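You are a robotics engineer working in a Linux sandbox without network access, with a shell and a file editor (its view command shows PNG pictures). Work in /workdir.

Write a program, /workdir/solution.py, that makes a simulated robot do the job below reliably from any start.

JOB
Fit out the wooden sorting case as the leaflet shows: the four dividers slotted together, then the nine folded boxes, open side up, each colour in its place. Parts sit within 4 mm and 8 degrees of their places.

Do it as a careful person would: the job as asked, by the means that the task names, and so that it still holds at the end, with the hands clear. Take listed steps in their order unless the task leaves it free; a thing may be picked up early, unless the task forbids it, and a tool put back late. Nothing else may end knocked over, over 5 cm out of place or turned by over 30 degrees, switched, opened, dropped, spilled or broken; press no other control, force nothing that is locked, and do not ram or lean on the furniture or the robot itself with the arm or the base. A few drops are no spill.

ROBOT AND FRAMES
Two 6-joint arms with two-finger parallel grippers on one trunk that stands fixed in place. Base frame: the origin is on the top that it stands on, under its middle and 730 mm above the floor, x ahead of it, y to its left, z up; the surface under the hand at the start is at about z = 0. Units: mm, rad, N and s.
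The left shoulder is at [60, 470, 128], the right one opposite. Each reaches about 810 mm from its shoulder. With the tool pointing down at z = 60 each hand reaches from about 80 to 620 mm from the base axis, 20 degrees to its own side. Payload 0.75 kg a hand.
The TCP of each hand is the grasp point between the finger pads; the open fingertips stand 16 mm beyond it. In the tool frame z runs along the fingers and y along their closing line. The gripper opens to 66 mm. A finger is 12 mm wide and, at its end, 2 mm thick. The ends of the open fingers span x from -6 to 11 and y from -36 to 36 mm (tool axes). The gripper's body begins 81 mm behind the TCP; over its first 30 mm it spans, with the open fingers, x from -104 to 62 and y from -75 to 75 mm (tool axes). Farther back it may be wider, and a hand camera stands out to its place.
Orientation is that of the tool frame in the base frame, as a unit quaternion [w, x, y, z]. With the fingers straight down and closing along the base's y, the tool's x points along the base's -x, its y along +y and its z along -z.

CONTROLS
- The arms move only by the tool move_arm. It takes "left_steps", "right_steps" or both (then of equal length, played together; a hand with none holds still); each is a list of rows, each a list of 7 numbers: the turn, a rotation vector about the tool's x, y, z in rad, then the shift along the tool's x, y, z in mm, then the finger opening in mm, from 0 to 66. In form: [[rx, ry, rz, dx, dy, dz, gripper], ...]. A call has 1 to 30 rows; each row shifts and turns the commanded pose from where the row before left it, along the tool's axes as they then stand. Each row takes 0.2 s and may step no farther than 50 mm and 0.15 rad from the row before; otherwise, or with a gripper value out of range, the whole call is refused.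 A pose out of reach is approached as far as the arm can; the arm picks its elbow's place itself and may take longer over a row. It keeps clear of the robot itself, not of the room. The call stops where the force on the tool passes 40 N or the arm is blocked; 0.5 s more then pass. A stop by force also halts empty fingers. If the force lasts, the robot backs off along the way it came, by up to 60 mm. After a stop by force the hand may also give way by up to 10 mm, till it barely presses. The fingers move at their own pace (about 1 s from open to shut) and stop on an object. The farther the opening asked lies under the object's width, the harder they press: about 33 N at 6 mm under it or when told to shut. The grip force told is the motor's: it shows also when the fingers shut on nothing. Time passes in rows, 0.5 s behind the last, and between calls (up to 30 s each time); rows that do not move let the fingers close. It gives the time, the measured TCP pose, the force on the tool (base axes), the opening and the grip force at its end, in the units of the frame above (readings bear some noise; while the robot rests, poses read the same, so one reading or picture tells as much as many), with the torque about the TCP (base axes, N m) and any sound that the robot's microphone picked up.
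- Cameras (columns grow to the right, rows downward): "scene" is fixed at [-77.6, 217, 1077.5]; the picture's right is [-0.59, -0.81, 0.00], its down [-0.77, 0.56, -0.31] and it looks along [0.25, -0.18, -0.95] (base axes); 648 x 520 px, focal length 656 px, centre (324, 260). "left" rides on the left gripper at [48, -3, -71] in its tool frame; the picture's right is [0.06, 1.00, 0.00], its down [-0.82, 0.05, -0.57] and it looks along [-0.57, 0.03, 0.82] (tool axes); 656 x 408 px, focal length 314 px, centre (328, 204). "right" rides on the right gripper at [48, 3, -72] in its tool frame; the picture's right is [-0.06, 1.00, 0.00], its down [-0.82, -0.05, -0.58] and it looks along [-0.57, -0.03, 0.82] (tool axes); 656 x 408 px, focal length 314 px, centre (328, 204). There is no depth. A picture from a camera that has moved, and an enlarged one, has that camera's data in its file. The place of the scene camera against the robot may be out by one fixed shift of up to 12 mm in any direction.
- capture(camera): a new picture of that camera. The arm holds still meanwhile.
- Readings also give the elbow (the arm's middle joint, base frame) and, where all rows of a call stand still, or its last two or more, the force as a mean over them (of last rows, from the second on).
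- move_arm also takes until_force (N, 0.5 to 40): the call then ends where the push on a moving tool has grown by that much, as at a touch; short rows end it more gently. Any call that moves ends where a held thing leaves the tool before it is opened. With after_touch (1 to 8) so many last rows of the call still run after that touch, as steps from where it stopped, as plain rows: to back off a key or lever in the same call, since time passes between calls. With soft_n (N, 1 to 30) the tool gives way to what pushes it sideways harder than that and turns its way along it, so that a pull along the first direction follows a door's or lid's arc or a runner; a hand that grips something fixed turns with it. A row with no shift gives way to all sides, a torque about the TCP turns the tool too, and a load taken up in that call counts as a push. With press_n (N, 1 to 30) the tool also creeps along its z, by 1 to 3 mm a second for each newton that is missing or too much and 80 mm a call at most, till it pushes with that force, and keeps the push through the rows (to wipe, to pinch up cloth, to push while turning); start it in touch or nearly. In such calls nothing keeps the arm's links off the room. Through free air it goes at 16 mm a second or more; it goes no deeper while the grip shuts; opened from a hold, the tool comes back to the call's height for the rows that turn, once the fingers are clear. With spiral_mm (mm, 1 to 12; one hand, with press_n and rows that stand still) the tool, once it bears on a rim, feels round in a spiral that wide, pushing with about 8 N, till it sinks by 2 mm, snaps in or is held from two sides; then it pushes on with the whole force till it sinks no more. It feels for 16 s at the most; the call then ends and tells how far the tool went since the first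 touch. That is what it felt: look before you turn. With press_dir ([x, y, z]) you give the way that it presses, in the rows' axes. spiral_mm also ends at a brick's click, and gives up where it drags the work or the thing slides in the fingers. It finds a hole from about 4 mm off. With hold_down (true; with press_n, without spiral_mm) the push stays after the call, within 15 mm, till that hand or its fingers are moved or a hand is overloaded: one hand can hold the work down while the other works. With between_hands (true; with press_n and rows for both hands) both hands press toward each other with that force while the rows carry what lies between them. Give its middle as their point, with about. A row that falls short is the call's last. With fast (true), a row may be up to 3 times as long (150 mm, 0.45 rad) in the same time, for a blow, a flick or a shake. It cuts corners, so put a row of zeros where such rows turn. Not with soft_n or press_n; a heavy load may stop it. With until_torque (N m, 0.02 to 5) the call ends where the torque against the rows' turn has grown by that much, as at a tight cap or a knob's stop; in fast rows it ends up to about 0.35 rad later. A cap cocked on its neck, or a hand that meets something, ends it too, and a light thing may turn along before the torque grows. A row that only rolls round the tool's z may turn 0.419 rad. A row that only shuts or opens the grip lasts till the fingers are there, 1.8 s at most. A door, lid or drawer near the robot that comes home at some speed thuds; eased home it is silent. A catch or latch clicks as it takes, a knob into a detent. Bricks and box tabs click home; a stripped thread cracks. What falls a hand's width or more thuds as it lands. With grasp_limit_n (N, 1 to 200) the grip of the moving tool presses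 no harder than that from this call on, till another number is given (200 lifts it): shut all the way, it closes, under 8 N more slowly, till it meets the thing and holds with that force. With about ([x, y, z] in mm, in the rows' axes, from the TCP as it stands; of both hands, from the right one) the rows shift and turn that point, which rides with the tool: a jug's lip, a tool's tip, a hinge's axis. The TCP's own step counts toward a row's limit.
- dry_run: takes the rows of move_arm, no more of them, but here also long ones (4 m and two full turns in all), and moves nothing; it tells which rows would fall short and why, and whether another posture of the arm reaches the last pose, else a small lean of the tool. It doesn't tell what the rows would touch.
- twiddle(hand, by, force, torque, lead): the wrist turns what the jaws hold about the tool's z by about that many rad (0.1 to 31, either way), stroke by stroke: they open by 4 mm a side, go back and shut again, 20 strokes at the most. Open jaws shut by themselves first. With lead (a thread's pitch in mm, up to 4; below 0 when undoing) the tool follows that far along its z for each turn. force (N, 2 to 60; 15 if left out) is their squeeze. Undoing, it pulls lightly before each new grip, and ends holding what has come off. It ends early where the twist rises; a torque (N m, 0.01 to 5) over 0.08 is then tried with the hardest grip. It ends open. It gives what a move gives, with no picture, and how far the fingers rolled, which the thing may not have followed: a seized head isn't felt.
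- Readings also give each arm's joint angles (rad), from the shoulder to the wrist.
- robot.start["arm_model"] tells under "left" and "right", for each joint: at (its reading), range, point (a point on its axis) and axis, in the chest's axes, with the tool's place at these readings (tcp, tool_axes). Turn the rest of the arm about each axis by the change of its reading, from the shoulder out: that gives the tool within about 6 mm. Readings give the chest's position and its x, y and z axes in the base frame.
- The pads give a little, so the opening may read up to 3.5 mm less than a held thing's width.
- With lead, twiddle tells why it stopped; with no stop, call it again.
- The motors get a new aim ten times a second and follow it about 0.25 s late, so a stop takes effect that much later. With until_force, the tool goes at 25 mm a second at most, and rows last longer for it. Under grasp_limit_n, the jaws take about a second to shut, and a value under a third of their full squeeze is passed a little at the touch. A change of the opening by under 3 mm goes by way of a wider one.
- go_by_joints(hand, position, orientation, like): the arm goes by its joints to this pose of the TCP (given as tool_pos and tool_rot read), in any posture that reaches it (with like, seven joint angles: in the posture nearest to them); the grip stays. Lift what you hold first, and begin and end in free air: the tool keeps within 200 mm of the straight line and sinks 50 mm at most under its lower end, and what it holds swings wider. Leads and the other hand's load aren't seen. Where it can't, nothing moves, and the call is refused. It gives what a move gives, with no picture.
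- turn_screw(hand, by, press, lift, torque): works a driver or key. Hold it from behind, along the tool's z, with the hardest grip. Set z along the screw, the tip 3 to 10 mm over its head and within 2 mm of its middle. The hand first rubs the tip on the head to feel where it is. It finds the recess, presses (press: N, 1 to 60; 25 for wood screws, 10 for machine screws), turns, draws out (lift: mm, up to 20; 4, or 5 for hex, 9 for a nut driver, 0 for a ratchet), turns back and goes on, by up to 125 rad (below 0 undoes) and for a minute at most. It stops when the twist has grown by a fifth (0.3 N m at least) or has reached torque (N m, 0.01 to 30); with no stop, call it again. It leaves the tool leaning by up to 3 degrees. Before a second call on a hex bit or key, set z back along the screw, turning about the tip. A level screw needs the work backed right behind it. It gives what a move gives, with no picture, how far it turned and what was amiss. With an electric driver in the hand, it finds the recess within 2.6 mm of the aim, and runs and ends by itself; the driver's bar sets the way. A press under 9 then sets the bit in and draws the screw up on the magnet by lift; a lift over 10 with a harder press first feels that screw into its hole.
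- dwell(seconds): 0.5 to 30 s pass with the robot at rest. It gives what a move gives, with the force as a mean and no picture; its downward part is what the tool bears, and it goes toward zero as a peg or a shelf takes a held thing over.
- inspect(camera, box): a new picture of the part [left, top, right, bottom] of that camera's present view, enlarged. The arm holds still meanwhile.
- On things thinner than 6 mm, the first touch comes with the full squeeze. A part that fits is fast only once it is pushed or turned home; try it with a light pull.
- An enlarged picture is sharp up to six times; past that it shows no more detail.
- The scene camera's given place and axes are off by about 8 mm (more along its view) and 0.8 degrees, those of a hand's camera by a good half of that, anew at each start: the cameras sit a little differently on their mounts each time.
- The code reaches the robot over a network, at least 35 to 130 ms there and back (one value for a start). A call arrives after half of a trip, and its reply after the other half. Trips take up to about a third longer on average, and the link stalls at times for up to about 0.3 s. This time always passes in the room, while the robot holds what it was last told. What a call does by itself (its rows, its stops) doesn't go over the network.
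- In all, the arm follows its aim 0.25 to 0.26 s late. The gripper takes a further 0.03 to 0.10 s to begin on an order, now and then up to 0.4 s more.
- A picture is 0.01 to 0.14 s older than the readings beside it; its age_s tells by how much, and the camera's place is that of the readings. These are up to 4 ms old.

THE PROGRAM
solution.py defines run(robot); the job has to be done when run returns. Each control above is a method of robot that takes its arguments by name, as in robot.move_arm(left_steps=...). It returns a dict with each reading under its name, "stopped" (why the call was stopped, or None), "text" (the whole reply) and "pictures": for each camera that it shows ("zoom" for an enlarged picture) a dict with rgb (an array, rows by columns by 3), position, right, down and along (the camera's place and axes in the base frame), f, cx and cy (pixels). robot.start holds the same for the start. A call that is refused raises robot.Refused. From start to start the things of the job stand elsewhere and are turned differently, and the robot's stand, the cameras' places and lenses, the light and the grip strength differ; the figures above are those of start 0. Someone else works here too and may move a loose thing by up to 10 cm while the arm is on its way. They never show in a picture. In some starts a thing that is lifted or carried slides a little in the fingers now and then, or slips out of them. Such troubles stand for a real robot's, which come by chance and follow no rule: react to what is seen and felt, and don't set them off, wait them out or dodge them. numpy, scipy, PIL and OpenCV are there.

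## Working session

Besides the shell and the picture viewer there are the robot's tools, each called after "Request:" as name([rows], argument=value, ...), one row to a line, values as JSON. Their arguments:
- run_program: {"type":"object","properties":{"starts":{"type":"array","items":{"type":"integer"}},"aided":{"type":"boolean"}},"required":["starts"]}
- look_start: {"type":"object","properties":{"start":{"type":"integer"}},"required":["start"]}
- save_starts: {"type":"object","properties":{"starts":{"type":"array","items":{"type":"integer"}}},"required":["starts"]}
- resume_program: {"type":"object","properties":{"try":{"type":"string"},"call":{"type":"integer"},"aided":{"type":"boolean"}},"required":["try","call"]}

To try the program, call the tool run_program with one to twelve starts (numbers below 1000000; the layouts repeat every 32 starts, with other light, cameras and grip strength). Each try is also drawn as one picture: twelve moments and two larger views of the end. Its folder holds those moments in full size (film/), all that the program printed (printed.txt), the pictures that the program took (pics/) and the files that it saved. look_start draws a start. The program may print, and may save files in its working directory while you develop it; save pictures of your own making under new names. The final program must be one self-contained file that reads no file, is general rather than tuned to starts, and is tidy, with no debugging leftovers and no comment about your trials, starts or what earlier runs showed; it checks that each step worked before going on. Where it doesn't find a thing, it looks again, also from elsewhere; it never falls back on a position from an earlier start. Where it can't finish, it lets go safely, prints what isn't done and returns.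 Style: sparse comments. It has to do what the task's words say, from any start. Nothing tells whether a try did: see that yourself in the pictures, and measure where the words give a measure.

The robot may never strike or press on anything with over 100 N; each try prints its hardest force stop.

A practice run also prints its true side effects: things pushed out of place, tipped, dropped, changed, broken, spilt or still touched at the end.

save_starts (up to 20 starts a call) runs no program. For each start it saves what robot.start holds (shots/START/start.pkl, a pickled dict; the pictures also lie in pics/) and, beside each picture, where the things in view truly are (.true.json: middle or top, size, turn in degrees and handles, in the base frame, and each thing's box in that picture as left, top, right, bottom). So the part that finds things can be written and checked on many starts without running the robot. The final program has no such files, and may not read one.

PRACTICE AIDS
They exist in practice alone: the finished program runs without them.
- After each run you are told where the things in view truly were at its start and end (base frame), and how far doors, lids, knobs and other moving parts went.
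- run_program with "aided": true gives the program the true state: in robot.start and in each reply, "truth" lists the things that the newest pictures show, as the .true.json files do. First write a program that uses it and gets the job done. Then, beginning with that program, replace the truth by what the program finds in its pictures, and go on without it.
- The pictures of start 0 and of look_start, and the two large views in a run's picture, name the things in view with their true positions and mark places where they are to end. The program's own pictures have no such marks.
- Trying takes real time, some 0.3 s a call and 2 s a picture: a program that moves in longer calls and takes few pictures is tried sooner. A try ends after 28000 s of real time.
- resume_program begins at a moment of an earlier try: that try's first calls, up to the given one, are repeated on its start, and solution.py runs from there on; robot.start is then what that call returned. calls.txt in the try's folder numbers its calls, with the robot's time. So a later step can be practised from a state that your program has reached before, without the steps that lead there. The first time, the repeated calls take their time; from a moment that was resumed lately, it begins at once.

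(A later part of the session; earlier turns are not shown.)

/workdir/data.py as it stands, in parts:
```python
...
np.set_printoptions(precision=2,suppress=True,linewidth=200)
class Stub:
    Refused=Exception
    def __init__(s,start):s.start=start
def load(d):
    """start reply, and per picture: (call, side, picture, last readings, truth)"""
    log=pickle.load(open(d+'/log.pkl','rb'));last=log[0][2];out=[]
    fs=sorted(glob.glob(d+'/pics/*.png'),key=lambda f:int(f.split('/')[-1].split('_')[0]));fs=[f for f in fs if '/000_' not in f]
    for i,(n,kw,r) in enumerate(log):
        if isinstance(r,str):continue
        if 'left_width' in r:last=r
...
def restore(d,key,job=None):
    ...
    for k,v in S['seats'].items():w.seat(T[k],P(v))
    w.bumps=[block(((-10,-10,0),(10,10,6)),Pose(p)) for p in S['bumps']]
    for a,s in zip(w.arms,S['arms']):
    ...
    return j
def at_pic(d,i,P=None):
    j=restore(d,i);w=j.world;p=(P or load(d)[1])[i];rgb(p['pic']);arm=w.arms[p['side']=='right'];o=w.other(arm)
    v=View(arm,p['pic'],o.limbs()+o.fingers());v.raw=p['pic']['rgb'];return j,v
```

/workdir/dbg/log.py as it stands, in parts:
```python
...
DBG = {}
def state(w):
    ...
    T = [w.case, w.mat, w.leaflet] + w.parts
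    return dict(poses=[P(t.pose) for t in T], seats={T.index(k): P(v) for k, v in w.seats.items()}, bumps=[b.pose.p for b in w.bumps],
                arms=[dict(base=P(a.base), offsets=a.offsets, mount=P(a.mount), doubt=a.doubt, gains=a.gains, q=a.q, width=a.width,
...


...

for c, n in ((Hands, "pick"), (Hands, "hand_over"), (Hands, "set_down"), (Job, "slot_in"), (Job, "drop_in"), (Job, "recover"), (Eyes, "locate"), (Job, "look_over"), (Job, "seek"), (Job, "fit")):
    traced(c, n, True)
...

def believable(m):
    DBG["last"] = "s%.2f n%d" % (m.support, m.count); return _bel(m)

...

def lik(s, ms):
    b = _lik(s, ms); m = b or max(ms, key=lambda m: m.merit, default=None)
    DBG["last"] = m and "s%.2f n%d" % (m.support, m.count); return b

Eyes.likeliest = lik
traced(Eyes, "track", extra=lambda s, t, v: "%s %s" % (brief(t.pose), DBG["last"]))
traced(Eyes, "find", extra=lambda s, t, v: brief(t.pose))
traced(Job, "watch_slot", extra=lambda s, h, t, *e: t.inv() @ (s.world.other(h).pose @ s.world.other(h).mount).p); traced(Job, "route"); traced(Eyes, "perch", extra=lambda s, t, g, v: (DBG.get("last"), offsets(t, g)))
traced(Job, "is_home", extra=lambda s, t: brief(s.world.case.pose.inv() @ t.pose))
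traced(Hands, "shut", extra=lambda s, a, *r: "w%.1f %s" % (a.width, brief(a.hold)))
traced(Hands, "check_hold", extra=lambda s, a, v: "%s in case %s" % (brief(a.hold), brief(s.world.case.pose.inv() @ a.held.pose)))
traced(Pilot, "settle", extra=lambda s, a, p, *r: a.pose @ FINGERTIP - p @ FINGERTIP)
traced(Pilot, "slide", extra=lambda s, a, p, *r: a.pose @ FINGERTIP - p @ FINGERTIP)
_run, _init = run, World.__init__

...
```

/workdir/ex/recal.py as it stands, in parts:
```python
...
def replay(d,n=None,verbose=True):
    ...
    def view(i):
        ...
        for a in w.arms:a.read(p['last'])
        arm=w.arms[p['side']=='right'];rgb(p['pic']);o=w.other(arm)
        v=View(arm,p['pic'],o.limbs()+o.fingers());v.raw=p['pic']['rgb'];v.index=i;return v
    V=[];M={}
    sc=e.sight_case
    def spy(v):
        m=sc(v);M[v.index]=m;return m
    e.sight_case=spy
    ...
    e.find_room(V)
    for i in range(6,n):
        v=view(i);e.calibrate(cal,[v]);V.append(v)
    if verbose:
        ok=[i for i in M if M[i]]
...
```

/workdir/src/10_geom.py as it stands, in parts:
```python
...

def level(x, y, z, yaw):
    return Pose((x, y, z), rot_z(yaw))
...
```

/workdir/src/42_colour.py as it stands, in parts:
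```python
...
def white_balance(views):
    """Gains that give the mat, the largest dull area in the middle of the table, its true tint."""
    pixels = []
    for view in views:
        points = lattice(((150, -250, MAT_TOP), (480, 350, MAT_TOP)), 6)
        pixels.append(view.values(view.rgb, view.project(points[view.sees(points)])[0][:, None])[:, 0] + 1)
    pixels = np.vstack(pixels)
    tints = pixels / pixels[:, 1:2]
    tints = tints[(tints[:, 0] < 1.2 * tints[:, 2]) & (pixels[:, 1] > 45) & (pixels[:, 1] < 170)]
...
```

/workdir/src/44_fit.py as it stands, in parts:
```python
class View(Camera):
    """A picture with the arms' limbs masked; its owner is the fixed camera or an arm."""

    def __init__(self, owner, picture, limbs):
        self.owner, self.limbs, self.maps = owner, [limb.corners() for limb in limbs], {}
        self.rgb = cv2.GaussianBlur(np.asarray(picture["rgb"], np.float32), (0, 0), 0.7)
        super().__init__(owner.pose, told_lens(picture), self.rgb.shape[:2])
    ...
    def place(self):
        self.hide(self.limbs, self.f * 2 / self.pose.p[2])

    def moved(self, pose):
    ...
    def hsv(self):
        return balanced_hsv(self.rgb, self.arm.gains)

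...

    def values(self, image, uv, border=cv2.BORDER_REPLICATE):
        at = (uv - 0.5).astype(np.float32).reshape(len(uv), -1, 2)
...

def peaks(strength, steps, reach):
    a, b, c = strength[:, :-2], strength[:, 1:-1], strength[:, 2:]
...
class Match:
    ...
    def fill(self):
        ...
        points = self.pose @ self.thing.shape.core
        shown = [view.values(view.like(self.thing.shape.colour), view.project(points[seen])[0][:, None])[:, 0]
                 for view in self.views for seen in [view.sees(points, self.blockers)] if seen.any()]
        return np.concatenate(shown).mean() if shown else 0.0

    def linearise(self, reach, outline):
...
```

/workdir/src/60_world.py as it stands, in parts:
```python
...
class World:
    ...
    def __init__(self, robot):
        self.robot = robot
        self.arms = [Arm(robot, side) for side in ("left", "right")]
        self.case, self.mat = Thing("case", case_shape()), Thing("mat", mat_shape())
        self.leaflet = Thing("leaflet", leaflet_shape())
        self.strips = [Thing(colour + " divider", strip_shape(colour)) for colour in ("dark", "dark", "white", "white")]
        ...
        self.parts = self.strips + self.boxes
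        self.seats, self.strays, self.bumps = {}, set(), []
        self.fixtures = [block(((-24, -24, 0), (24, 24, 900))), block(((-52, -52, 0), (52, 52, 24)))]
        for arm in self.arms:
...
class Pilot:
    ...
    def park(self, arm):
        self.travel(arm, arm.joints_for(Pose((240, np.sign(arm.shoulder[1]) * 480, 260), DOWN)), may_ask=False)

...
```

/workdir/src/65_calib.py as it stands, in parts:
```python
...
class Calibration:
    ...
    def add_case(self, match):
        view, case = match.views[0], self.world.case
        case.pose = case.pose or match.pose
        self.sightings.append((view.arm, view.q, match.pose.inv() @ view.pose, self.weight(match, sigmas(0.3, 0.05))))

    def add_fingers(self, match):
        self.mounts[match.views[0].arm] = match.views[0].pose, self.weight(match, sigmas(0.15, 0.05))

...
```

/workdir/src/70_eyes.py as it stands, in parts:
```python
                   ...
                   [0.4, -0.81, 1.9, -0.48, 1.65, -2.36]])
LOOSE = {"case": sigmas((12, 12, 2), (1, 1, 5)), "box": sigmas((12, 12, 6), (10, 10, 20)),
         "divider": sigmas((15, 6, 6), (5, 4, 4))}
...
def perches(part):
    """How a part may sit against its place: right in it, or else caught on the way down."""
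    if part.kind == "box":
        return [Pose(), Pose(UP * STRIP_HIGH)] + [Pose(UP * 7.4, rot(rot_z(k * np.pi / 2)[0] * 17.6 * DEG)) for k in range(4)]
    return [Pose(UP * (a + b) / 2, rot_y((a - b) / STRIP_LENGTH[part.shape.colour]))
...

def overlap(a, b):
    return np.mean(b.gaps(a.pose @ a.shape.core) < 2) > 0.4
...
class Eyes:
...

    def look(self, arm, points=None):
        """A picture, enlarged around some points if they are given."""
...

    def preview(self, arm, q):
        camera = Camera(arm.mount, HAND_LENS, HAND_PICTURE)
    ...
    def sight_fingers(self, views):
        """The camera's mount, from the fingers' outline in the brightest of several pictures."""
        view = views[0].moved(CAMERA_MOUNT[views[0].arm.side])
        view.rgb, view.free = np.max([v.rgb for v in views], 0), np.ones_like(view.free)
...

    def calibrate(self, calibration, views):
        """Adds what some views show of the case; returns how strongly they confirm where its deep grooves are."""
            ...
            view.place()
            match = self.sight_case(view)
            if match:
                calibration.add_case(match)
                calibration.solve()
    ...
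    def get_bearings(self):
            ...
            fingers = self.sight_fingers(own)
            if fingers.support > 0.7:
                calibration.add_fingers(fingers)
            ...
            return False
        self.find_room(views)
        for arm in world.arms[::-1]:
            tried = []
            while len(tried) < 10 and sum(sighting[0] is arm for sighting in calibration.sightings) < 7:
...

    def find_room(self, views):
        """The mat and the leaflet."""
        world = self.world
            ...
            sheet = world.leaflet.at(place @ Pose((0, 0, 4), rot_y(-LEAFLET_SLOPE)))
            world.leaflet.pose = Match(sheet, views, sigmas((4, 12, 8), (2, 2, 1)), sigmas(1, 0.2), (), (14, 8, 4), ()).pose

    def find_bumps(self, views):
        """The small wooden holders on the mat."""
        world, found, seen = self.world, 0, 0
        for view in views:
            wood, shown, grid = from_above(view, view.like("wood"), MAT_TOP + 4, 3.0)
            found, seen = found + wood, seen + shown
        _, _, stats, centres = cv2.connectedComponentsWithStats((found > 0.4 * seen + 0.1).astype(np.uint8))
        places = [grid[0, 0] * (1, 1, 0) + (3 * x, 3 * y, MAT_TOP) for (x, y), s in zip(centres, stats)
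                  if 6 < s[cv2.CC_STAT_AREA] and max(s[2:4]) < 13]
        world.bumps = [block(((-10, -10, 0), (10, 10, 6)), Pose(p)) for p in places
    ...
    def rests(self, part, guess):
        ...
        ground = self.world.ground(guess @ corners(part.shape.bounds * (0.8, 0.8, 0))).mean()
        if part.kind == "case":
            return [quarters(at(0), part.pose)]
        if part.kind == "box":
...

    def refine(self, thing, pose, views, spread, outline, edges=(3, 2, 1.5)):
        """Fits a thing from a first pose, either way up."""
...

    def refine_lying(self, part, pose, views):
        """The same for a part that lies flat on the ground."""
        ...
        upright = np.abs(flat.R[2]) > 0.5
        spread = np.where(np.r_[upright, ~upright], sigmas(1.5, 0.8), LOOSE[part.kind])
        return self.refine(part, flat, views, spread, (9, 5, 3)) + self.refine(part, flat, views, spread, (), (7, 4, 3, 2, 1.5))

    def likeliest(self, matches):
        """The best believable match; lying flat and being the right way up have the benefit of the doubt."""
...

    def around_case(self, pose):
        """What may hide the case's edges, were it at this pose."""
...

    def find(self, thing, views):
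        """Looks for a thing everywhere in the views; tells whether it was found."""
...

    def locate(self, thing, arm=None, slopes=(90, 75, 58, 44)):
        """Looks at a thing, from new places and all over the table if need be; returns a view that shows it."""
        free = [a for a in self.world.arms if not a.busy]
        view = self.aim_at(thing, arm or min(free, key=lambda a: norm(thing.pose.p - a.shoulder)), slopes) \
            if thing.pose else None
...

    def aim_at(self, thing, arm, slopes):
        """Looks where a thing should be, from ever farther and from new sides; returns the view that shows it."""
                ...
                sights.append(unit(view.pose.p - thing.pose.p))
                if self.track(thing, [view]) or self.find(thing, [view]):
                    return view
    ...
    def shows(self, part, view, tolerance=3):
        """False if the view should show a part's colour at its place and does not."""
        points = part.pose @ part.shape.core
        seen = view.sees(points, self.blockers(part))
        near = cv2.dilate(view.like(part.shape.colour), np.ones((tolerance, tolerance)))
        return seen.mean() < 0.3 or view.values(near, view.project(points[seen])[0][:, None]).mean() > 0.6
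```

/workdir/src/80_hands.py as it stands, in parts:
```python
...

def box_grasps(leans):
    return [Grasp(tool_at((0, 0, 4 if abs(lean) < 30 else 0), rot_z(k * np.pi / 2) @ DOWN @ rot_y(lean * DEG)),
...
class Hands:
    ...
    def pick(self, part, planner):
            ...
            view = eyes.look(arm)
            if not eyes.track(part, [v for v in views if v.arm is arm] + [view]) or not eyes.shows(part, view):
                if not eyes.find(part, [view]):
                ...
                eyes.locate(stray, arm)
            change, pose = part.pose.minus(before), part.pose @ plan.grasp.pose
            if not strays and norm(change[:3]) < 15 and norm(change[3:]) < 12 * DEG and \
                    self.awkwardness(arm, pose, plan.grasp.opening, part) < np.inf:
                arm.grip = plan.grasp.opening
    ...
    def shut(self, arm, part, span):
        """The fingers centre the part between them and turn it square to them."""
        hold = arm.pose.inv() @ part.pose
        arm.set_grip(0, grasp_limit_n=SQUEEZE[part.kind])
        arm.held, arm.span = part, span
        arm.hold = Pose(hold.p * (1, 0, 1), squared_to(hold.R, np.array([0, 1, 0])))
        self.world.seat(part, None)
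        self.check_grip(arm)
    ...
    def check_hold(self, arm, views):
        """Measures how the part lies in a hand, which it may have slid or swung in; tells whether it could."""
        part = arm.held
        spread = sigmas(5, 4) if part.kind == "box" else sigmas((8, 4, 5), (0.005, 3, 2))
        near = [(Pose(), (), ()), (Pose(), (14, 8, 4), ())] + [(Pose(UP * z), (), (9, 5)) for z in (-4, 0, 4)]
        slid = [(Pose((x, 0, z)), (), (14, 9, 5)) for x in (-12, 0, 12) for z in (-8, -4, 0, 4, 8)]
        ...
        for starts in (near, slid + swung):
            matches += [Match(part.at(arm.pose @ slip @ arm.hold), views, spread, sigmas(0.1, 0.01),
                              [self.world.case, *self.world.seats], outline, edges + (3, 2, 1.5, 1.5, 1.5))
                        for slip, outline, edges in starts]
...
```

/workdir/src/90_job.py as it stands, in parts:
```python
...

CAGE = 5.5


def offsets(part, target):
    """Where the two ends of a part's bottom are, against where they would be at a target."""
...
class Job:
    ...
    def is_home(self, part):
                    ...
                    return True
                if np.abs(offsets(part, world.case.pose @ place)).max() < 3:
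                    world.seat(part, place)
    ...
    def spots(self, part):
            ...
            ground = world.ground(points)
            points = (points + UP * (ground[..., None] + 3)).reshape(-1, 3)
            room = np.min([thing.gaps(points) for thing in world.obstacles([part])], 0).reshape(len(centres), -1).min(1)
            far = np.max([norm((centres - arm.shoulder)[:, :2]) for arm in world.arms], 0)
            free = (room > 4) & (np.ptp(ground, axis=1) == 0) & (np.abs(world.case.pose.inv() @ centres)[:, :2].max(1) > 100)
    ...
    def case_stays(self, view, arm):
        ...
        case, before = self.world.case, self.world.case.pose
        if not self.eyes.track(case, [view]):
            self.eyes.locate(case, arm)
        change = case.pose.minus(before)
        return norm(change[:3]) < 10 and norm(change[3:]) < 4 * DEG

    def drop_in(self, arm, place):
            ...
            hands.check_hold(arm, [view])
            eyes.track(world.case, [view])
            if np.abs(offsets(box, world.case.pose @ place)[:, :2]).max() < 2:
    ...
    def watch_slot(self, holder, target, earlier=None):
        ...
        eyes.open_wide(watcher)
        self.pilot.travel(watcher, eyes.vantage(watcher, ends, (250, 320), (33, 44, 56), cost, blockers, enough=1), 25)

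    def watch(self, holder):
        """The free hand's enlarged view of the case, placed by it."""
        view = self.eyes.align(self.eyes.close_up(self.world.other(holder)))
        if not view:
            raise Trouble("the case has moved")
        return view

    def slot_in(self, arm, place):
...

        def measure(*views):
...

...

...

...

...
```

```bash
cd /workdir && cat > /tmp/e3.py <<'EOF'
exec(open('/tmp/p1.py').read())
sub('src/44_fit.py','''    """A picture with the arms' limbs masked; its owner is the fixed camera or an arm."""

    def __init__(self, owner, picture, limbs):
        self.owner, self.limbs, self.maps = owner, [limb.corners() for limb in limbs], {}
''','''    """A picture, taken by its owner, with the robot's limbs masked out."""

    def __init__(self, owner, picture, limbs):
        self.owner, self.limbs, self.maps = owner, [limb.corners() for limb in limbs], {}
''')
sub('src/44_fit.py','''        self.hide(self.limbs, self.f * 2 / self.pose.p[2])
''','''        self.hide(self.limbs, self.f * 2 / self.pose.p[2])
''')
sub('src/44_fit.py','self.arm.gains','self.owner.gains')
sub('src/44_fit.py','''    def values(self, image''','''    def sample(self, image, points, blockers=()):
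        """An image's values at those of some points that are in sight."""
        uv = self.project(points[self.sees(points, blockers)])[0]
        return self.values(image, uv[:, None])[:, 0] if len(uv) else image[:0, 0]

    def values(self, image''')
sub('src/44_fit.py','''def peaks(''','''class HandView(View):
    """A picture from a hand's camera, placed by the arm's present calibration."""

    def __init__(self, arm, picture, limbs):
        self.q, self.width = arm.solve(told_pose(picture) @ CAMERA_MOUNT[arm.side].inv()), arm.width
        super().__init__(arm, picture, limbs)

    def place(self):
        arm = self.owner
        tool = arm.true(self.q)
        self.pose, self.free = tool @ arm.mount, np.ones(self.size, np.uint8)
        self.hide([tool @ piece for piece in finger_pieces(self.width)], self.f * arm.doubt)
        self.hide(self.limbs, self.f * arm.doubt / 2)


def peaks(''')
sub('src/44_fit.py','''        shown = [view.values(view.like(self.thing.shape.colour), view.project(points[seen])[0][:, None])[:, 0]
                 for view in self.views for seen in [view.sees(points, self.blockers)] if seen.any()]
        return np.concatenate(shown).mean() if shown else 0.0
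''','''        shown = np.concatenate([view.sample(view.like(self.thing.shape.colour), points, self.blockers)
                                for view in self.views])
        return shown.sum() / max(len(shown), 1)
''')
sub('src/42_colour.py','''    pixels = []
    for view in views:
        points = lattice(((150, -250, MAT_TOP), (480, 350, MAT_TOP)), 6)
        pixels.append(view.values(view.rgb, view.project(points[view.sees(points)])[0][:, None])[:, 0] + 1)
    pixels = np.vstack(pixels)
''','''    points = lattice(((150, -250, MAT_TOP), (480, 350, MAT_TOP)), 6)
    pixels = np.vstack([view.sample(view.rgb, points) for view in views]) + 1
''')
sub('src/65_calib.py','''        self.sightings.append((view.arm, view.q, match.pose.inv() @ view.pose, self.weight(match, sigmas(0.3, 0.05))))''',
'''        self.sightings.append((view.owner, view.q, match.pose.inv() @ view.pose, self.weight(match, sigmas(0.3, 0.05))))''')
sub('src/65_calib.py','match.views[0].arm]','match.views[0].owner]')
sub('src/65_calib.py','case.pose = case.pose or match.pose','case.pose = case.pose or level(*match.pose.p[:2], MAT_TOP, match.pose.yaw)')
sub('src/80_hands.py','v.arm is arm','v.owner is arm')

# ---- world
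sub('src/60_world.py','''        self.arms = [Arm(robot, side) for side in ("left", "right")]
''','''        self.arms = [Arm(robot, side) for side in ("left", "right")]
        self.scene = Scene(robot.start["pictures"]["scene"])
''')
sub('src/60_world.py','self.seats, self.strays, self.bumps = {}, set(), []','self.seats, self.strays, self.bumps, self.walls = {}, set(), [], []')
sub('src/60_world.py','(24, 24, 900)','(24, 24, 400)')
sub('src/60_world.py','''        behind = [block(((-900, 285, 0), (900, 500, 900)), self.mat.pose @ level(0, 0, 0, -np.pi / 2))] \\
            if self.mat.pose else []
        return self.things(skip) + self.fixtures + self.bumps + behind
''','''        return self.things(skip) + self.fixtures + self.bumps + self.walls
''')
sub('src/60_world.py','Pose((240, np.sign(arm.shoulder[1]) * 480, 260), DOWN)','Pose((270, arm.shoulder[1], 260), DOWN)')

# ---- eyes
s=open('src/70_eyes.py').read()
def between(s,a,b,new):
    i=s.index(a);k=s.index(b,i);return s[:i]+new+s[k:]
s=between(s,'LOOSE = {','def overlap','''LOOSE = {"box": sigmas((12, 12, 6), (10, 10, 20)), "divider": sigmas((15, 6, 6), (0.01, 4, 4))}
NEARBY = {"box": sigmas(3, 4), "divider": sigmas((6, 3, 3), (0.01, 1.5, 1.5))}
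ON_THE_MAT = sigmas((8, 8, 0.001), (1e-4, 1e-4, 3))
FINE = (3, 2, 1.5)
QUARTER = level(0, 0, 0, np.pi / 2)
SEARCH_SPOTS = lattice(((40, -470, MAT_TOP), (500, 550, MAT_TOP)), 170)


def believable(match, more=0.0):
    fill, count = (0.6, 14) if match.thing.kind == "box" else (0.5, 22)
    return match.count >= count and match.support > 0.5 + more and match.fill > fill + more


def tilts(angle):
    return [rot(rot_z(k * np.pi / 2)[0] * angle) for k in range(4)]


def perches(part):
    """How a part may sit against its place: right in it, or else caught on the way down."""
    if part.kind == "box":
        return [Pose(), Pose(UP * STRIP_HIGH)] + [Pose(UP * 7.4, R) for R in tilts(17.6 * DEG)]
    return [Pose(UP * (a + b) / 2, rot_y((a - b) / STRIP_LENGTH[part.shape.colour]))
            for a, b in itertools.product((0, 8, STRIP_HIGH), repeat=2)]


def unrolled(pose):
    """A divider's pose, rolled onto its nearest edge or face."""
    return pose @ Pose(R=rot_x(-wrap(np.arctan2(pose.R[2, 1], pose.R[2, 2]), np.pi / 2)))


def shown_pose(match, view):
    """Where a match puts its thing if the view's camera is left where it was."""
    return view.pose @ match.views[0].pose.inv() @ match.pose


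''')
s=between(s,'    def look(self','    def preview','''    def look(self, owner, points=None):
        """A picture by an arm or the scene camera, enlarged around some points if they are given."""
        world = self.world
        camera, kind = (owner, View) if owner is world.scene else (self.preview(owner, owner.q), HandView)
        if points is None:
            picture = world.robot.capture(camera=owner.side)["pictures"][owner.side]
        else:
            uv, size = camera.project(points)[0], np.array(camera.size[::-1])
            middle, half = (uv.min(0) + uv.max(0)) / 2, np.maximum(np.ptp(uv, axis=0) / 2 + 12, 50)
            box = np.r_[np.clip(middle - half, 0, size - 60), np.clip(middle + half, 60, size)]
            picture = world.robot.inspect(camera=owner.side, box=box.round().tolist())["pictures"]["zoom"]
        return kind(owner, picture, [limb for arm in world.arms if arm is not owner for limb in arm.limbs() + arm.fingers()])

    def close_up(self, owner):
        """An enlarged picture of the case and of what is held over it."""
        ends = self.world.case.corners()
        held = [arm.held.corners() + 10 * UP for arm in self.world.arms if arm.held]
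        return self.look(owner, np.vstack([ends, ends + 22 * UP, *held]))

''')
s=between(s,'        view = views[0].moved(CAMERA','    def calibrate','''        view = views[0].moved(CAMERA_MOUNT[views[0].owner.side])
        view.rgb, view.free = np.max([v.rgb for v in views], 0), np.ones_like(view.free)
        fingers = Thing("fingers", fingers_shape(view.width), Pose())
        return max((Match(fingers, [view.moved(view.pose.shifted(shift))], FIXED, sigmas(6, 0.4), edges=(14, 8, 4, 2, 1.5))
                    for shift in lattice(((-8, -8, -8), (8, 8, 8)), 4)), key=lambda match: match.merit - match.strain / 2)

    def sight_case(self, view, slack=sigmas(2, 0.3), least=0.62):
        """Fits the case in a view, where it was or else anywhere; None if it doesn't show clearly enough."""
        case = self.world.case

        def fit(pose, start, outline, edges):
            return Match(case.at(pose), [start], ON_THE_MAT, slack, self.around_case(pose), outline, edges + FINE)

        def best_of(matches):
            return max(matches, key=lambda m: m.merit + 0.08 * m.count * (m in stayed) - m.strain / 2, default=None)

        def unsure(match):
            return not match or match.support < least + 0.17

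        known = [level(*case.pose.p[:2], MAT_TOP, case.pose.yaw)] if case.pose else []
        stayed = [fit(place, view, (), edges) for place in known for edges in ((), (9, 5))]
        best = best_of(stayed)
        if unsure(best):
            places = [level(*guess.p[:2], MAT_TOP, guess.yaw) for guess in guesses(view, case, MAT_TOP + CASE_RIM - 4)]
            places = [quarters(place, case.pose or place) for place in places] + known
            best = best_of(stayed + [fit(place, view, *reaches) for place in places
                                     for reaches in (((30, 20, 20, 12, 12, 6), (4,)), ((), (12, 8, 5)))])
        for _ in range(2):
            if best and unsure(best):
                best = best_of([best] + [fit(best.pose @ Pose(shift), best.views[0], (), (7, 5))
                                         for shift in lattice(((-8, -8, 0), (8, 8, 0)), 8)])
        return best if best and best.support > least and best.count > 50 else None

''')
s=s.replace('''            match = self.sight_case(view)
            if match:
''','''            match = self.sight_case(view, sigmas(25, 4), 0.77)
            if match and match.count > 80:
''').replace('fingers.support > 0.7','fingers.support > 0.88')
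s=s.replace('''        self.find_room(views)
        for part in world.boxes''','''        self.find_room(views)
        self.place_scene()
        for part in world.boxes''')
s=s.replace('''    def find_room(self, views):
        """The mat and the leaflet."""''','''    def place_scene(self):
        scene, case = self.world.scene, self.world.case
        scene.gains = white_balance([self.look(scene)])
        view = self.look(scene, case.pose @ corners(case.shape.bounds * 1.4))
        match = self.sight_case(view, sigmas(12, 0.8), 0.7)
        if match:
            scene.pose = case.pose @ match.pose.inv() @ match.views[0].pose

    def find_room(self, views):
        """The mat, the leaflet and the walls."""''')
s=s.replace('''(), (14, 8, 4), ()).pose

''','''(), (14, 8, 4), ()).pose
        world.walls = [block(((285, -900, 0), (500, 900, 900)), world.mat.pose)] if world.mat.pose else []
        for side in (-1, 1):
            for y in side * np.arange(570, 800, 8):
                line = lattice(((-60, y, 0), (500, y, 0)), 8)
                table = np.concatenate([view.sample(view.like("wood mat"), line) for view in views])
                if len(table) > 20 and table.mean() < 0.3:
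                    world.walls.append(block(np.sort([(-900, y, 0), (900, y + side * 200, 900)], 0)))
                    break

''')
s=between(s,'        if part.kind == "case":\n            return [quarters','        if part.kind == "box":\n            return [at(BOX','')
s=between(s,'    def refine(self','    def refine_lying','''    def refine(self, part, pose, views, spread, outline, edges=FINE):
        """Fits a part from a first pose, either way up."""
        blockers = self.blockers(part)
        views = [view for view in views if view.sees(pose @ part.shape.core, blockers).mean() > 0.2]
        if not views:
            return []
        pose = unrolled(pose) if part.kind == "divider" else pose
        match = Match(part.at(pose), views, spread, SLACK, blockers, outline, edges)
        turned = Match(part.at(match.pose @ Pose(R=rot_x(np.pi))), views, NEARBY[part.kind], SLACK, blockers)
        turned.strain += match.strain
        return [match, turned]

''')
s=s.replace('''        spread = np.where(np.r_[upright, ~upright], sigmas(1.5, 0.8), LOOSE[part.kind])
''','''        spread = np.where(np.r_[upright, ~upright], np.minimum(sigmas(1.5, 0.8), LOOSE[part.kind]), LOOSE[part.kind])
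''').replace('(7, 4, 3, 2, 1.5))','(7, 4) + FINE)')
s=between(s,'    def likeliest','    def around_case','''    def likeliest(self, matches, more=0.0):
        """The best believable match; lying flat and being the right way up have the benefit of the doubt."""
        def worth(match):
            off = match.pose.minus(self.world.lying(match.thing, match.pose))
            flat = abs(off[2]) < 4 and norm(off[3:]) < 3 * DEG
            favour = 0.08 * (flat + match.pose.R[2, 2]) + 0.2 * (match.fill - 1) - 0.02 * self.sunk(match.thing)
            return match.merit + match.count * favour - match.strain / 2

        return max((match for match in matches if believable(match, more)), key=worth, default=None)

    def sunk(self, part):
        """How far a part lies deeper in the ground than a measuring error explains."""
        ends = part.corners()
        return max(self.world.ground(ends).min() - ends[:, 2].min() - 1.5, 0)

    def perch(self, part, target, views):
        """Measures a part that should be in its place; tells whether it is seen in it or on it."""
        spread, outline, edges = (sigmas((2, 2, 0.3), (0.5, 0.5, 2)), (5, 3, 2, 2), ()) if part.kind == "box" else \\
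            (sigmas(2, (0.01, 1, 1)), (), (9, 5) + FINE)
        around = [t for t in (self.world.case, *self.world.seats) if t is not part]
        matches = [Match(part.at(target @ perch), views, spread, sigmas(0.01, 0.001), around, outline, edges)
                   for perch in perches(part)]
        best = max(matches, key=lambda m: m.support + 0.045 * (m is matches[0]) - m.strain / 2 / max(m.count, 1))
        if believable(best):
            self.world.put(part, best.pose)
        return believable(best)

    def align(self, view):
        """The view, moved till it shows the case where that is known to be; None if the case is not there."""
        match = self.sight_case(view)
        if match and is_near(shown_pose(match, view), self.world.case.pose, 8, 3):
            return view.moved(self.world.case.pose @ match.pose.inv() @ match.views[0].pose)
        return None

''')
s=between(s,'    def find(self','    def locate(self','''    def find(self, part, views):
        """Looks for a part everywhere in the views; tells whether it was found."""
        world, matches, explained = self.world, [], []
        alike = [t for t in world.things([part]) if t.shape.colour == part.shape.colour or t is world.leaflet]
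        for view in views:
            for guess in guesses(view, part, 18, alike):
                if any(norm(guess.p - g.p) < 12 and (part.kind == "box" or abs(wrap(guess.yaw - g.yaw, np.pi)) < 0.1)
                       for g in explained):
                    continue
                raised = world.case.gaps(guess @ lattice(part.shape.bounds, 30)).min() < 25
                for pose, lift in itertools.product(self.rests(part, guess), (0, 10, 22) if raised else (0,)):
                    sight = pose.p - view.pose.p
                    pose = pose.shifted(sight / sight[2] * lift)
                    match = self.likeliest(self.refine(part, pose, views, LOOSE[part.kind], (12, 7, 4)), 0.08)
                    if match and not any(overlap(match.thing, other) for other in alike):
                        matches.append(match)
                        explained.append(guess)
        if matches:
            world.put(part, self.likeliest(matches).pose)
            self.track(part, views)
        return bool(matches)

    def track(self, part, views):
        """Measures a part that should be about where it was; tells whether it is."""
        pose, loose = part.pose, LOOSE[part.kind]
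        matches = self.refine(part, pose, views, NEARBY[part.kind], ()) + \\
            self.refine(part, pose, views, loose, (14, 9, 5, 3)) + self.refine_lying(part, pose, views)
        if part.kind == "box" and not self.likeliest(matches, 0.17):
            flat = self.world.lying(part, pose)
            for R in tilts(18 * DEG) + tilts(35 * DEG):
                matches += self.refine(part, Pose(flat.p + 9 * UP, flat.R @ R), views, loose, (14, 9, 5, 3))
        best = self.likeliest(matches)
        if best:
            self.world.put(part, best.pose.raised(self.sunk(best.thing)))
        return bool(best)

    def track_case(self, view):
        match = self.sight_case(view)
        if match:
            self.world.put(self.world.case, shown_pose(match, view))
        return bool(match)

    def spot(self, thing, view):
        """Looks for a thing in a view, where it was or else anywhere; tells whether it shows."""
        if thing is self.world.case:
            return self.track_case(view)
        return bool(thing.pose) and self.track(thing, [view]) or self.find(thing, [view])

''')
s=between(s,'        free = [a for a in self.world.arms if not a.busy]\n','    def aim_at','''        def nearest(point):
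            return min((a for a in self.world.arms if not a.busy), key=lambda a: norm(point - a.shoulder))

        last = thing.pose.p if thing.pose else np.zeros(3)
        view = thing.pose and self.aim_at(thing, arm or nearest(last), slopes)
        for place in sorted(SEARCH_SPOTS, key=lambda p: norm(p - last)):
            if view:
                break
            scout = nearest(place)
            self.open_wide(scout)
            with contextlib.suppress(Trouble):
                patch = place + lattice(((-100, -100, 0), (100, 100, 0)), 40)
                self.pilot.travel(scout, self.vantage(scout, patch, [340], (90, 72, 55), lambda q: effort(q, scout.q)), 25)
                view = self.spot(thing, self.look(scout)) and self.aim_at(thing, scout, slopes)
        if not view:
            raise Trouble(f"the {thing.name} is not to be seen")
        return view

''')
s=s.replace('if self.track(thing, [view]) or self.find(thing, [view]):','if self.spot(thing, view):')
s=between(s,'        points = part.pose @ part.shape.core\n        seen','ZZZ' ,'') if False else s
i=s.index('        points = part.pose @ part.shape.core\n        seen')
s=s[:i]+'''        near = cv2.dilate(view.like(part.shape.colour), np.ones((tolerance, tolerance)))
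        shown = view.sample(near, part.pose @ part.shape.core, self.blockers(part))
        return len(shown) < 0.3 * len(part.shape.core) or shown.mean() > 0.6
'''
open('src/70_eyes.py','w').write(s)
sub('src/10_geom.py','''def level(x''','''def is_near(a, b, distance, degrees):
    off = a.minus(b)
    return norm(off[:3]) < distance and norm(off[3:]) < degrees * DEG


def level(x''')

# ---- hands
sub('src/80_hands.py','''            change, pose = part.pose.minus(before), part.pose @ plan.grasp.pose
            if not strays and norm(change[:3]) < 15 and norm(change[3:]) < 12 * DEG and \\
''','''            pose = part.pose @ plan.grasp.pose
            if not strays and is_near(part.pose, before, 15, 12) and \\
''')
sub('src/80_hands.py','''        """The fingers centre the part between them and turn it square to them."""
        hold = arm.pose.inv() @ part.pose
        arm.set_grip(0, grasp_limit_n=SQUEEZE[part.kind])
        arm.held, arm.span = part, span
        arm.hold = Pose(hold.p * (1, 0, 1), squared_to(hold.R, np.array([0, 1, 0])))
''','''        hold = centred(arm.pose.inv() @ part.pose)
        arm.set_grip(0, grasp_limit_n=SQUEEZE[part.kind])
        arm.held, arm.hold, arm.span = part, hold, span
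''')
sub('src/80_hands.py','''def box_grasps''','''def centred(hold):
    """The fingers centre a part between them and turn it square to them."""
    return Pose(hold.p * (1, 0, 1), squared_to(hold.R, np.array([0, 1, 0])))


def box_grasps''')
sub('src/80_hands.py','''        part = arm.held
        spread = sigmas(5, 4) if part.kind == "box" else sigmas((8, 4, 5), (0.005, 3, 2))
''','''        part, hold = arm.held, arm.hold
        spread = sigmas(5, 4) if part.kind == "box" else sigmas((8, 4, 5), (0.005, 3, 2))
        if part.kind == "divider" and len(views) == 1:
            hold, across = centred(hold), np.abs(hold.R[1]) > 0.5
            spread = np.where(np.r_[across, ~across], np.minimum(spread, sigmas(0.1, 0.05)), spread)
''')
sub('src/80_hands.py','arm.pose @ slip @ arm.hold','arm.pose @ slip @ hold')
sub('src/80_hands.py','edges + (3, 2, 1.5, 1.5, 1.5)','edges + FINE + (1.5, 1.5)')

# ---- job
s=open('src/90_job.py').read()
s=s.replace('''if np.abs(offsets(part, world.case.pose @ place)).max() < 3:''','''if np.all(np.abs(offsets(part, world.case.pose @ place)) < (2, 1.5, 2.5)):''')
s=s.replace('''            points = (points + UP * (ground[..., None] + 3)).reshape(-1, 3)
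            room = np.min([thing.gaps(points) for thing in world.obstacles([part])], 0).reshape(len(centres), -1).min(1)
''','''            room = np.min([thing.gaps(points.reshape(-1, 3) + UP * z) for thing in world.obstacles([part])
                           for z in (3, MAT_TOP + 3)], 0).reshape(len(centres), -1).min(1)
''')
s=s.replace('''        if not self.eyes.track(case, [view]):
            self.eyes.locate(case, arm)
        change = case.pose.minus(before)
        return norm(change[:3]) < 10 and norm(change[3:]) < 4 * DEG
''','''        if not self.eyes.track_case(view):
            self.eyes.locate(case, arm)
            return False
        return is_near(case.pose, before, 10, 4)
''') if False else s.replace('''        if not self.eyes.track(case, [view]):
            self.eyes.locate(case, arm)
        change = case.pose.minus(before)
        return norm(change[:3]) < 10 and norm(change[3:]) < 4 * DEG
''','''        if not self.eyes.track_case(view):
            self.eyes.locate(case, arm)
        return is_near(case.pose, before, 10, 4)
''')
s=s.replace('eyes.track(world.case, [view])','eyes.track_case(view)')
s=between(s,'    def watch(self','    # ------------------------------------------------------------ the whole','''    def watch(self, holder):
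        """Enlarged views of the case, placed by it: the free hand's and, if it shows there, the scene camera's."""
        view, other = (self.eyes.align(self.eyes.close_up(owner)) for owner in (self.world.other(holder), self.world.scene))
        if not view:
            raise Trouble("the case has moved")
        return [view, other] if other else [view]

    def slot_in(self, arm, place):
        """Lines a divider up over its grooves, as seen from three sides, and lets it slide in."""
        world, pilot, hands, strip, watcher = self.world, self.pilot, self.hands, arm.held, self.world.other(arm)

        def measure(views):
            hands.check_grip(arm)
            if not hands.check_hold(arm, views):
                raise Trouble(f"the {strip.name} does not show in the {arm.side} hand")

        hands.carry(arm, (world.case.pose @ place).raised(55))
        self.watch_slot(arm, world.case.pose @ place)
        if not self.case_stays(self.eyes.look(watcher), watcher):
            return
        measure(self.watch(arm))
        target = world.case.pose @ place
        if hands.place_cost(arm, strip, arm.hold, arm.span, target) == np.inf:
            return
        pilot.settle(arm, target.raised(27) @ arm.hold.inv(), (2, 2, 3))
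        first, then = self.watch(arm)[0], arm.pose
        self.watch_slot(arm, target, first)
        for tolerance, tries in [((1.5, 1.5, 3), 3)] + 5 * [((0.4, 0.45, 2), 20)]:
            measure([first.moved(arm.pose @ then.inv() @ first.pose), *self.watch(arm)])
            if np.all(np.abs(offsets(strip, target.raised(19))) < (0.5, 0.55, 2.3)):
                break
            pilot.settle(arm, target.raised(19) @ arm.hold.inv(), tolerance, tries)
        self.let_slide(arm, target)

    def let_slide(self, arm, target):
        """Loosens the fingers so that they guide the divider down; if it stays up, takes it again."""
        hands, strip, arm.held = self.hands, arm.held, None
        for opening in (5.5, 11):
            arm.set_grip(opening)
            if not self.eyes.perch(strip, target, self.watch(arm)):
                raise Trouble(f"the {strip.name} does not show over its grooves")
            if self.is_home(strip):
                hands.release(arm, 5)
                return self.look_over([strip])
            heights = offsets(strip, target)[:, 2]
            if heights.min() > 13:
                break
        else:
            self.pilot.slide(arm, target.raised(heights.mean() + 1) @ arm.hold.inv(), 4)
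        hands.shut(arm, strip, STRIP_THICK)
        hands.withdraw(arm)
        raise Trouble(f"the {strip.name} did not slide in")

''')
s=s.replace('CAGE = 5.5\n\n\n','')
s=between(s,'        """Checks, from up to three','            parts = [part for','''        """Checks, from several sides if need be, that parts sit in the case; those not even on it become strays."""
        world, eyes = self.world, self.eyes
        for arm in world.arms:
            self.pilot.park(arm)
        pictures = [eyes.close_up(world.scene)]
        while parts and len(pictures) < 4:
            world.strays.update(parts)
            pictures.append(eyes.close_up(eyes.locate(world.case, slopes=(58, 44)).owner))
            views = [view for view in map(eyes.align, pictures) if view]
''')
s=s.replace('(250, 320), (33, 44, 56)','(250, 320, 390), (25, 35, 45, 56, 68)')
open('src/90_job.py','w').write(s)

sub('dbg/log.py','(Job, "look_over")','(Job, "look_over")')
sub('dbg/log.py','''    return dict(poses=''','''    return dict(scene=(P(w.scene.pose), w.scene.gains), walls=[(b.shape.bounds, P(b.pose)) for b in w.walls], poses=''')
sub('dbg/log.py','''def believable(m):
    DBG["last"] = "s%.2f n%d" % (m.support, m.count); return _bel(m)''','''def believable(m, *a):
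    DBG["last"] = "s%.2f n%d" % (m.support, m.count); return _bel(m, *a)''')
sub('dbg/log.py','''def lik(s, ms):
    b = _lik(s, ms);''','''def lik(s, ms, *a):
    b = _lik(s, ms, *a);''')
sub('dbg/log.py','''Eyes.likeliest = lik
''','''Eyes.likeliest = lik
_sc = Eyes.sight_case


def sc(s, v, *a):
    m = _sc(s, v, *a); note("case", v.owner.side, m and "%s s%.2f n%d" % (brief(shown_pose(m, v)), m.support, m.count)); return m


Eyes.sight_case = sc
''')
sub('dbg/log.py','''"%s in case %s" % (brief(a.hold), brief(s.world.case.pose.inv() @ a.held.pose)))''','''"%s in case %s %d views %s" % (brief(a.hold), brief(s.world.case.pose.inv() @ a.held.pose), len(v), DBG.get("last")))''')
s=open('data.py').read()
s=s.replace("class Stub:\n    Refused=Exception\n    def __init__(s,start):s.start=start","""class Stub:
    Refused=Exception
    def __init__(s,start):
        s.start=start;start['pictures']['scene'].setdefault('rgb',np.zeros((520,648,3)))
def mkview(w,p):
    rgb(p['pic'])
    owner=w.scene if p['side']=='scene' else w.arms[p['side']=='right']
    v=(View if owner is w.scene else HandView)(owner,p['pic'],[l for a in w.arms if a is not owner for l in a.limbs()+a.fingers()])
    v.raw=p['pic'].pop('rgb');return v""")
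s=s.replace("""        arm=w.arms[p['side']=='right'];rgb(p['pic']);o=w.other(arm)
        v=View(arm,p['pic'],o.limbs()+o.fingers());v.truth=p['truth'];v.index=i;v.call=p['call'];v.raw=p['pic'].pop('rgb');V.append(v)""","""        v=mkview(w,p);v.truth=p['truth'];v.index=i;v.call=p['call'];V.append(v)""")
i=s.index('def at_pic')
s=s[:i]+"""def at_pic(d,i,P=None):
    j=restore(d,i);return j,mkview(j.world,(P or load(d)[1])[i])
"""
s=s.replace("    w.bumps=[","    if 'scene' in S:w.scene.pose,w.scene.gains=P(S['scene'][0]),S['scene'][1];w.walls=[block(b,P(p)) for b,p in S['walls']]\n    w.bumps=[")
open('data.py','w').write(s)
s=open('ex/recal.py').read()
s=s.replace("""        arm=w.arms[p['side']=='right'];rgb(p['pic']);o=w.other(arm)
        v=View(arm,p['pic'],o.limbs()+o.fingers());v.raw=p['pic']['rgb'];v.index=i;return v""","        v=mkview(w,p);v.index=i;return v").replace("def spy(v):\n        m=sc(v);M[v.index]=m;","def spy(v,*a):\n        m=sc(v,*a);M[v.index]=m if m and m.count>80 else None;").replace("    for i in range(6,n):\n","    for i in range(6,n):\n        if P[i]['side']=='scene':continue\n")
open('ex/recal.py','w').write(s)
EOF
python /tmp/e3.py && python build.py dbg/log.py && python -c "import solution" && time python ex/recal.py 017_start10 017_start29 | cut -c1-120
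```

```text
017_start10
fingers 0.9715620375190037 [-0.27 -0.07 -1.28  0.13 -0.36 -0.18]
fingers 0.8176720105837355 [ 0.03 -4.02  1.34 -0.57  0.17 -1.41]
0 left s0.95 n271 misfit 2 [-0.62 -0.58 -0.47  0.1  -0.08  0.02] q [-1.32  0.19  1.02  0.6   1.73  1.98]
2 left s0.83 n141 misfit 16 [ 6.02 -1.54  2.95  0.24  0.7  -0.13] q [ 0.41 -0.82  1.9  -0.48  1.65 -2.35]
3 right s0.87 n192 misfit 4 [ 1.71 -0.03  0.62 -0.04  0.12  0.02] q [ 1.32  0.19  1.02 -0.6   1.73 -1.98]
5 right s0.85 n84 misfit 56 [12.05  6.41 -4.86 -0.    1.88  0.12] q [-0.4  -0.82  1.9   0.48  1.65  2.35]
6 right s0.84 n284 misfit 16 [ 1.93  0.31  0.51 -0.14  0.28  0.02] q [0.65 0.4  1.31 0.74 1.24 0.84]
7 right s0.92 n256 misfit 80 [-2.77  0.07  0.88 -0.14  0.06  0.03] q [ 1.41  0.62  0.81 -0.54  1.57 -0.22]
8 right s0.97 n270 misfit 90 [-2.61  2.31  0.65 -0.19  0.15  0.04] q [ 1.25  0.5   0.92 -0.24  1.45  0.64]
9 right s0.89 n287 misfit 220 [ 6.52 -0.6  -1.56 -0.01  0.27 -0.04] q [0.59 0.53 1.16 0.84 1.29 1.95]
10 right s0.93 n328 misfit 315 [ 6.23 -2.61 -2.15  0.1   0.19  0.01] q [0.72 0.47 1.39 0.78 0.98 2.46]
11 left s0.92 n283 misfit 1 [0.16 0.26 0.1  0.02 0.03 0.  ] q [-0.31  0.16  1.65 -0.8   1.44 -0.54]
12 left s0.96 n225 misfit 1 [ 0.1   0.21 -0.23 -0.02 -0.03  0.  ] q [-1.23  0.2   1.35  0.3   1.5  -1.2 ]
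13 left s0.96 n236 misfit 2 [-0.19 -0.17  0.41 -0.02 -0.02 -0.01] q [-1.34  0.3   1.29  0.49  1.47 -2.82]
14 left s0.96 n263 misfit 1 [-0.11  0.06  0.   -0.05  0.01  0.02] q [-1.27  0.39  1.1   0.36  1.61 -2.21]
15 left s0.96 n241 misfit 2 [ 0.27  0.42  0.44 -0.03  0.11 -0.07] q [-1.34  0.42  1.11  0.5   1.76 -0.26]
missing [1, 4]
base [-0.12  3.82  1.26] [ 0.17  0.06 -0.  ] joints [-0.58 -0.23  0.36  0.69 -1.2   0.06] mount [-0.22  0.29 -1.36] [ 0.
base [ 0.12 -3.82  9.31] [-0.07 -0.18 -0.  ] joints [-0.64  0.53 -0.97  1.56  1.75  2.18] mount [ 0.19 -2.81  0.96] [-0.
017_start29
fingers 0.9790803870649781 [-8.08 -1.21  6.79 -0.15  0.19 -0.29]
fingers 0.8176261829851289 [ 5.07 -5.92  2.94 -0.68  0.16 -1.98]
0 left s0.91 n221 misfit 1 [-0.65  0.28 -0.42 -0.02 -0.11  0.02] q [-1.32  0.19  1.02  0.59  1.73  1.98]
1 left s0.84 n182 misfit 41 [ 18.42 -13.93   4.61   1.96   2.47  -0.14] q [-0.93 -0.34  1.62  0.61  1.74  1.83]
2 left s0.91 n192 misfit 10 [ 3.49 -1.44  1.87  0.19  0.37 -0.08] q [ 0.41 -0.82  1.9  -0.48  1.65 -2.35]
3 right s0.88 n107 misfit 17 [ 1.85  1.29  0.22 -0.    0.37  0.06] q [ 1.32  0.2   1.   -0.59  1.73 -1.98]
6 right s0.88 n299 misfit 289 [ 7.67  0.71 -2.7   0.1   0.34  0.05] q [0.77 0.74 0.8  0.86 1.28 2.2 ]
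7 right s0.93 n276 misfit 220 [-1.2   5.77  3.32 -0.38  0.32 -0.06] q [ 1.3   0.64  0.73 -0.08  1.28  1.65]
8 right s0.86 n285 misfit 31 [ 2.19  1.3   0.23 -0.17  0.23  0.09] q [0.82 0.63 0.92 0.78 1.25 1.07]
9 right s0.93 n262 misfit 54 [-1.66 -1.16  0.66 -0.16  0.03 -0.15] q [ 1.36  0.75  0.54 -0.31  1.49 -0.8 ]
10 right s0.95 n284 misfit 49 [-0.83 -1.65  0.8  -0.16 -0.04  0.06] q [ 1.37  0.71  0.89 -0.45  1.11 -1.12]
11 right s0.89 n316 misfit 293 [ 6.22 -2.35 -2.85  0.08  0.04 -0.  ] q [ 0.89  0.6   0.92  0.54  1.13 -2.88]
12 left s0.94 n257 misfit 3 [-0.09 -0.17  0.86  0.12  0.04  0.  ] q [-0.1  -0.03  1.79 -0.59  1.62  0.  ]
13 left s0.94 n309 misfit 2 [-0.36  0.18 -0.15 -0.03 -0.02 -0.01] q [-0.04  0.24  1.58 -0.75  1.76 -1.09]
14 left s0.95 n242 misfit 1 [-0.27  0.   -0.23 -0.03 -0.06 -0.05] q [-1.28  0.21  1.35  0.35  1.78 -1.3 ]
15 left s0.96 n282 misfit 1 [ 0.14  0.42  0.31 -0.06  0.06 -0.01] q [-1.37  0.4   1.19  0.52  1.99 -0.33]
missing [4, 5]
base [0.2  3.26 0.35] [ 0.01 -0.15  0.  ] joints [ 0.33 -0.1   0.27 -1.12  0.53  5.44] mount [-7.99 -0.99  6.78] [-0.02 
base [-0.2  -3.26  8.32] [-0.61 -0.62  0.  ] joints [ 1.8   0.15 -0.65 -3.84  0.12  5.62] mount [ 5.31 -4.42  2.55] [-0.
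real	0m12.459s
user	0m12.498s
sys	0m0.152s
```

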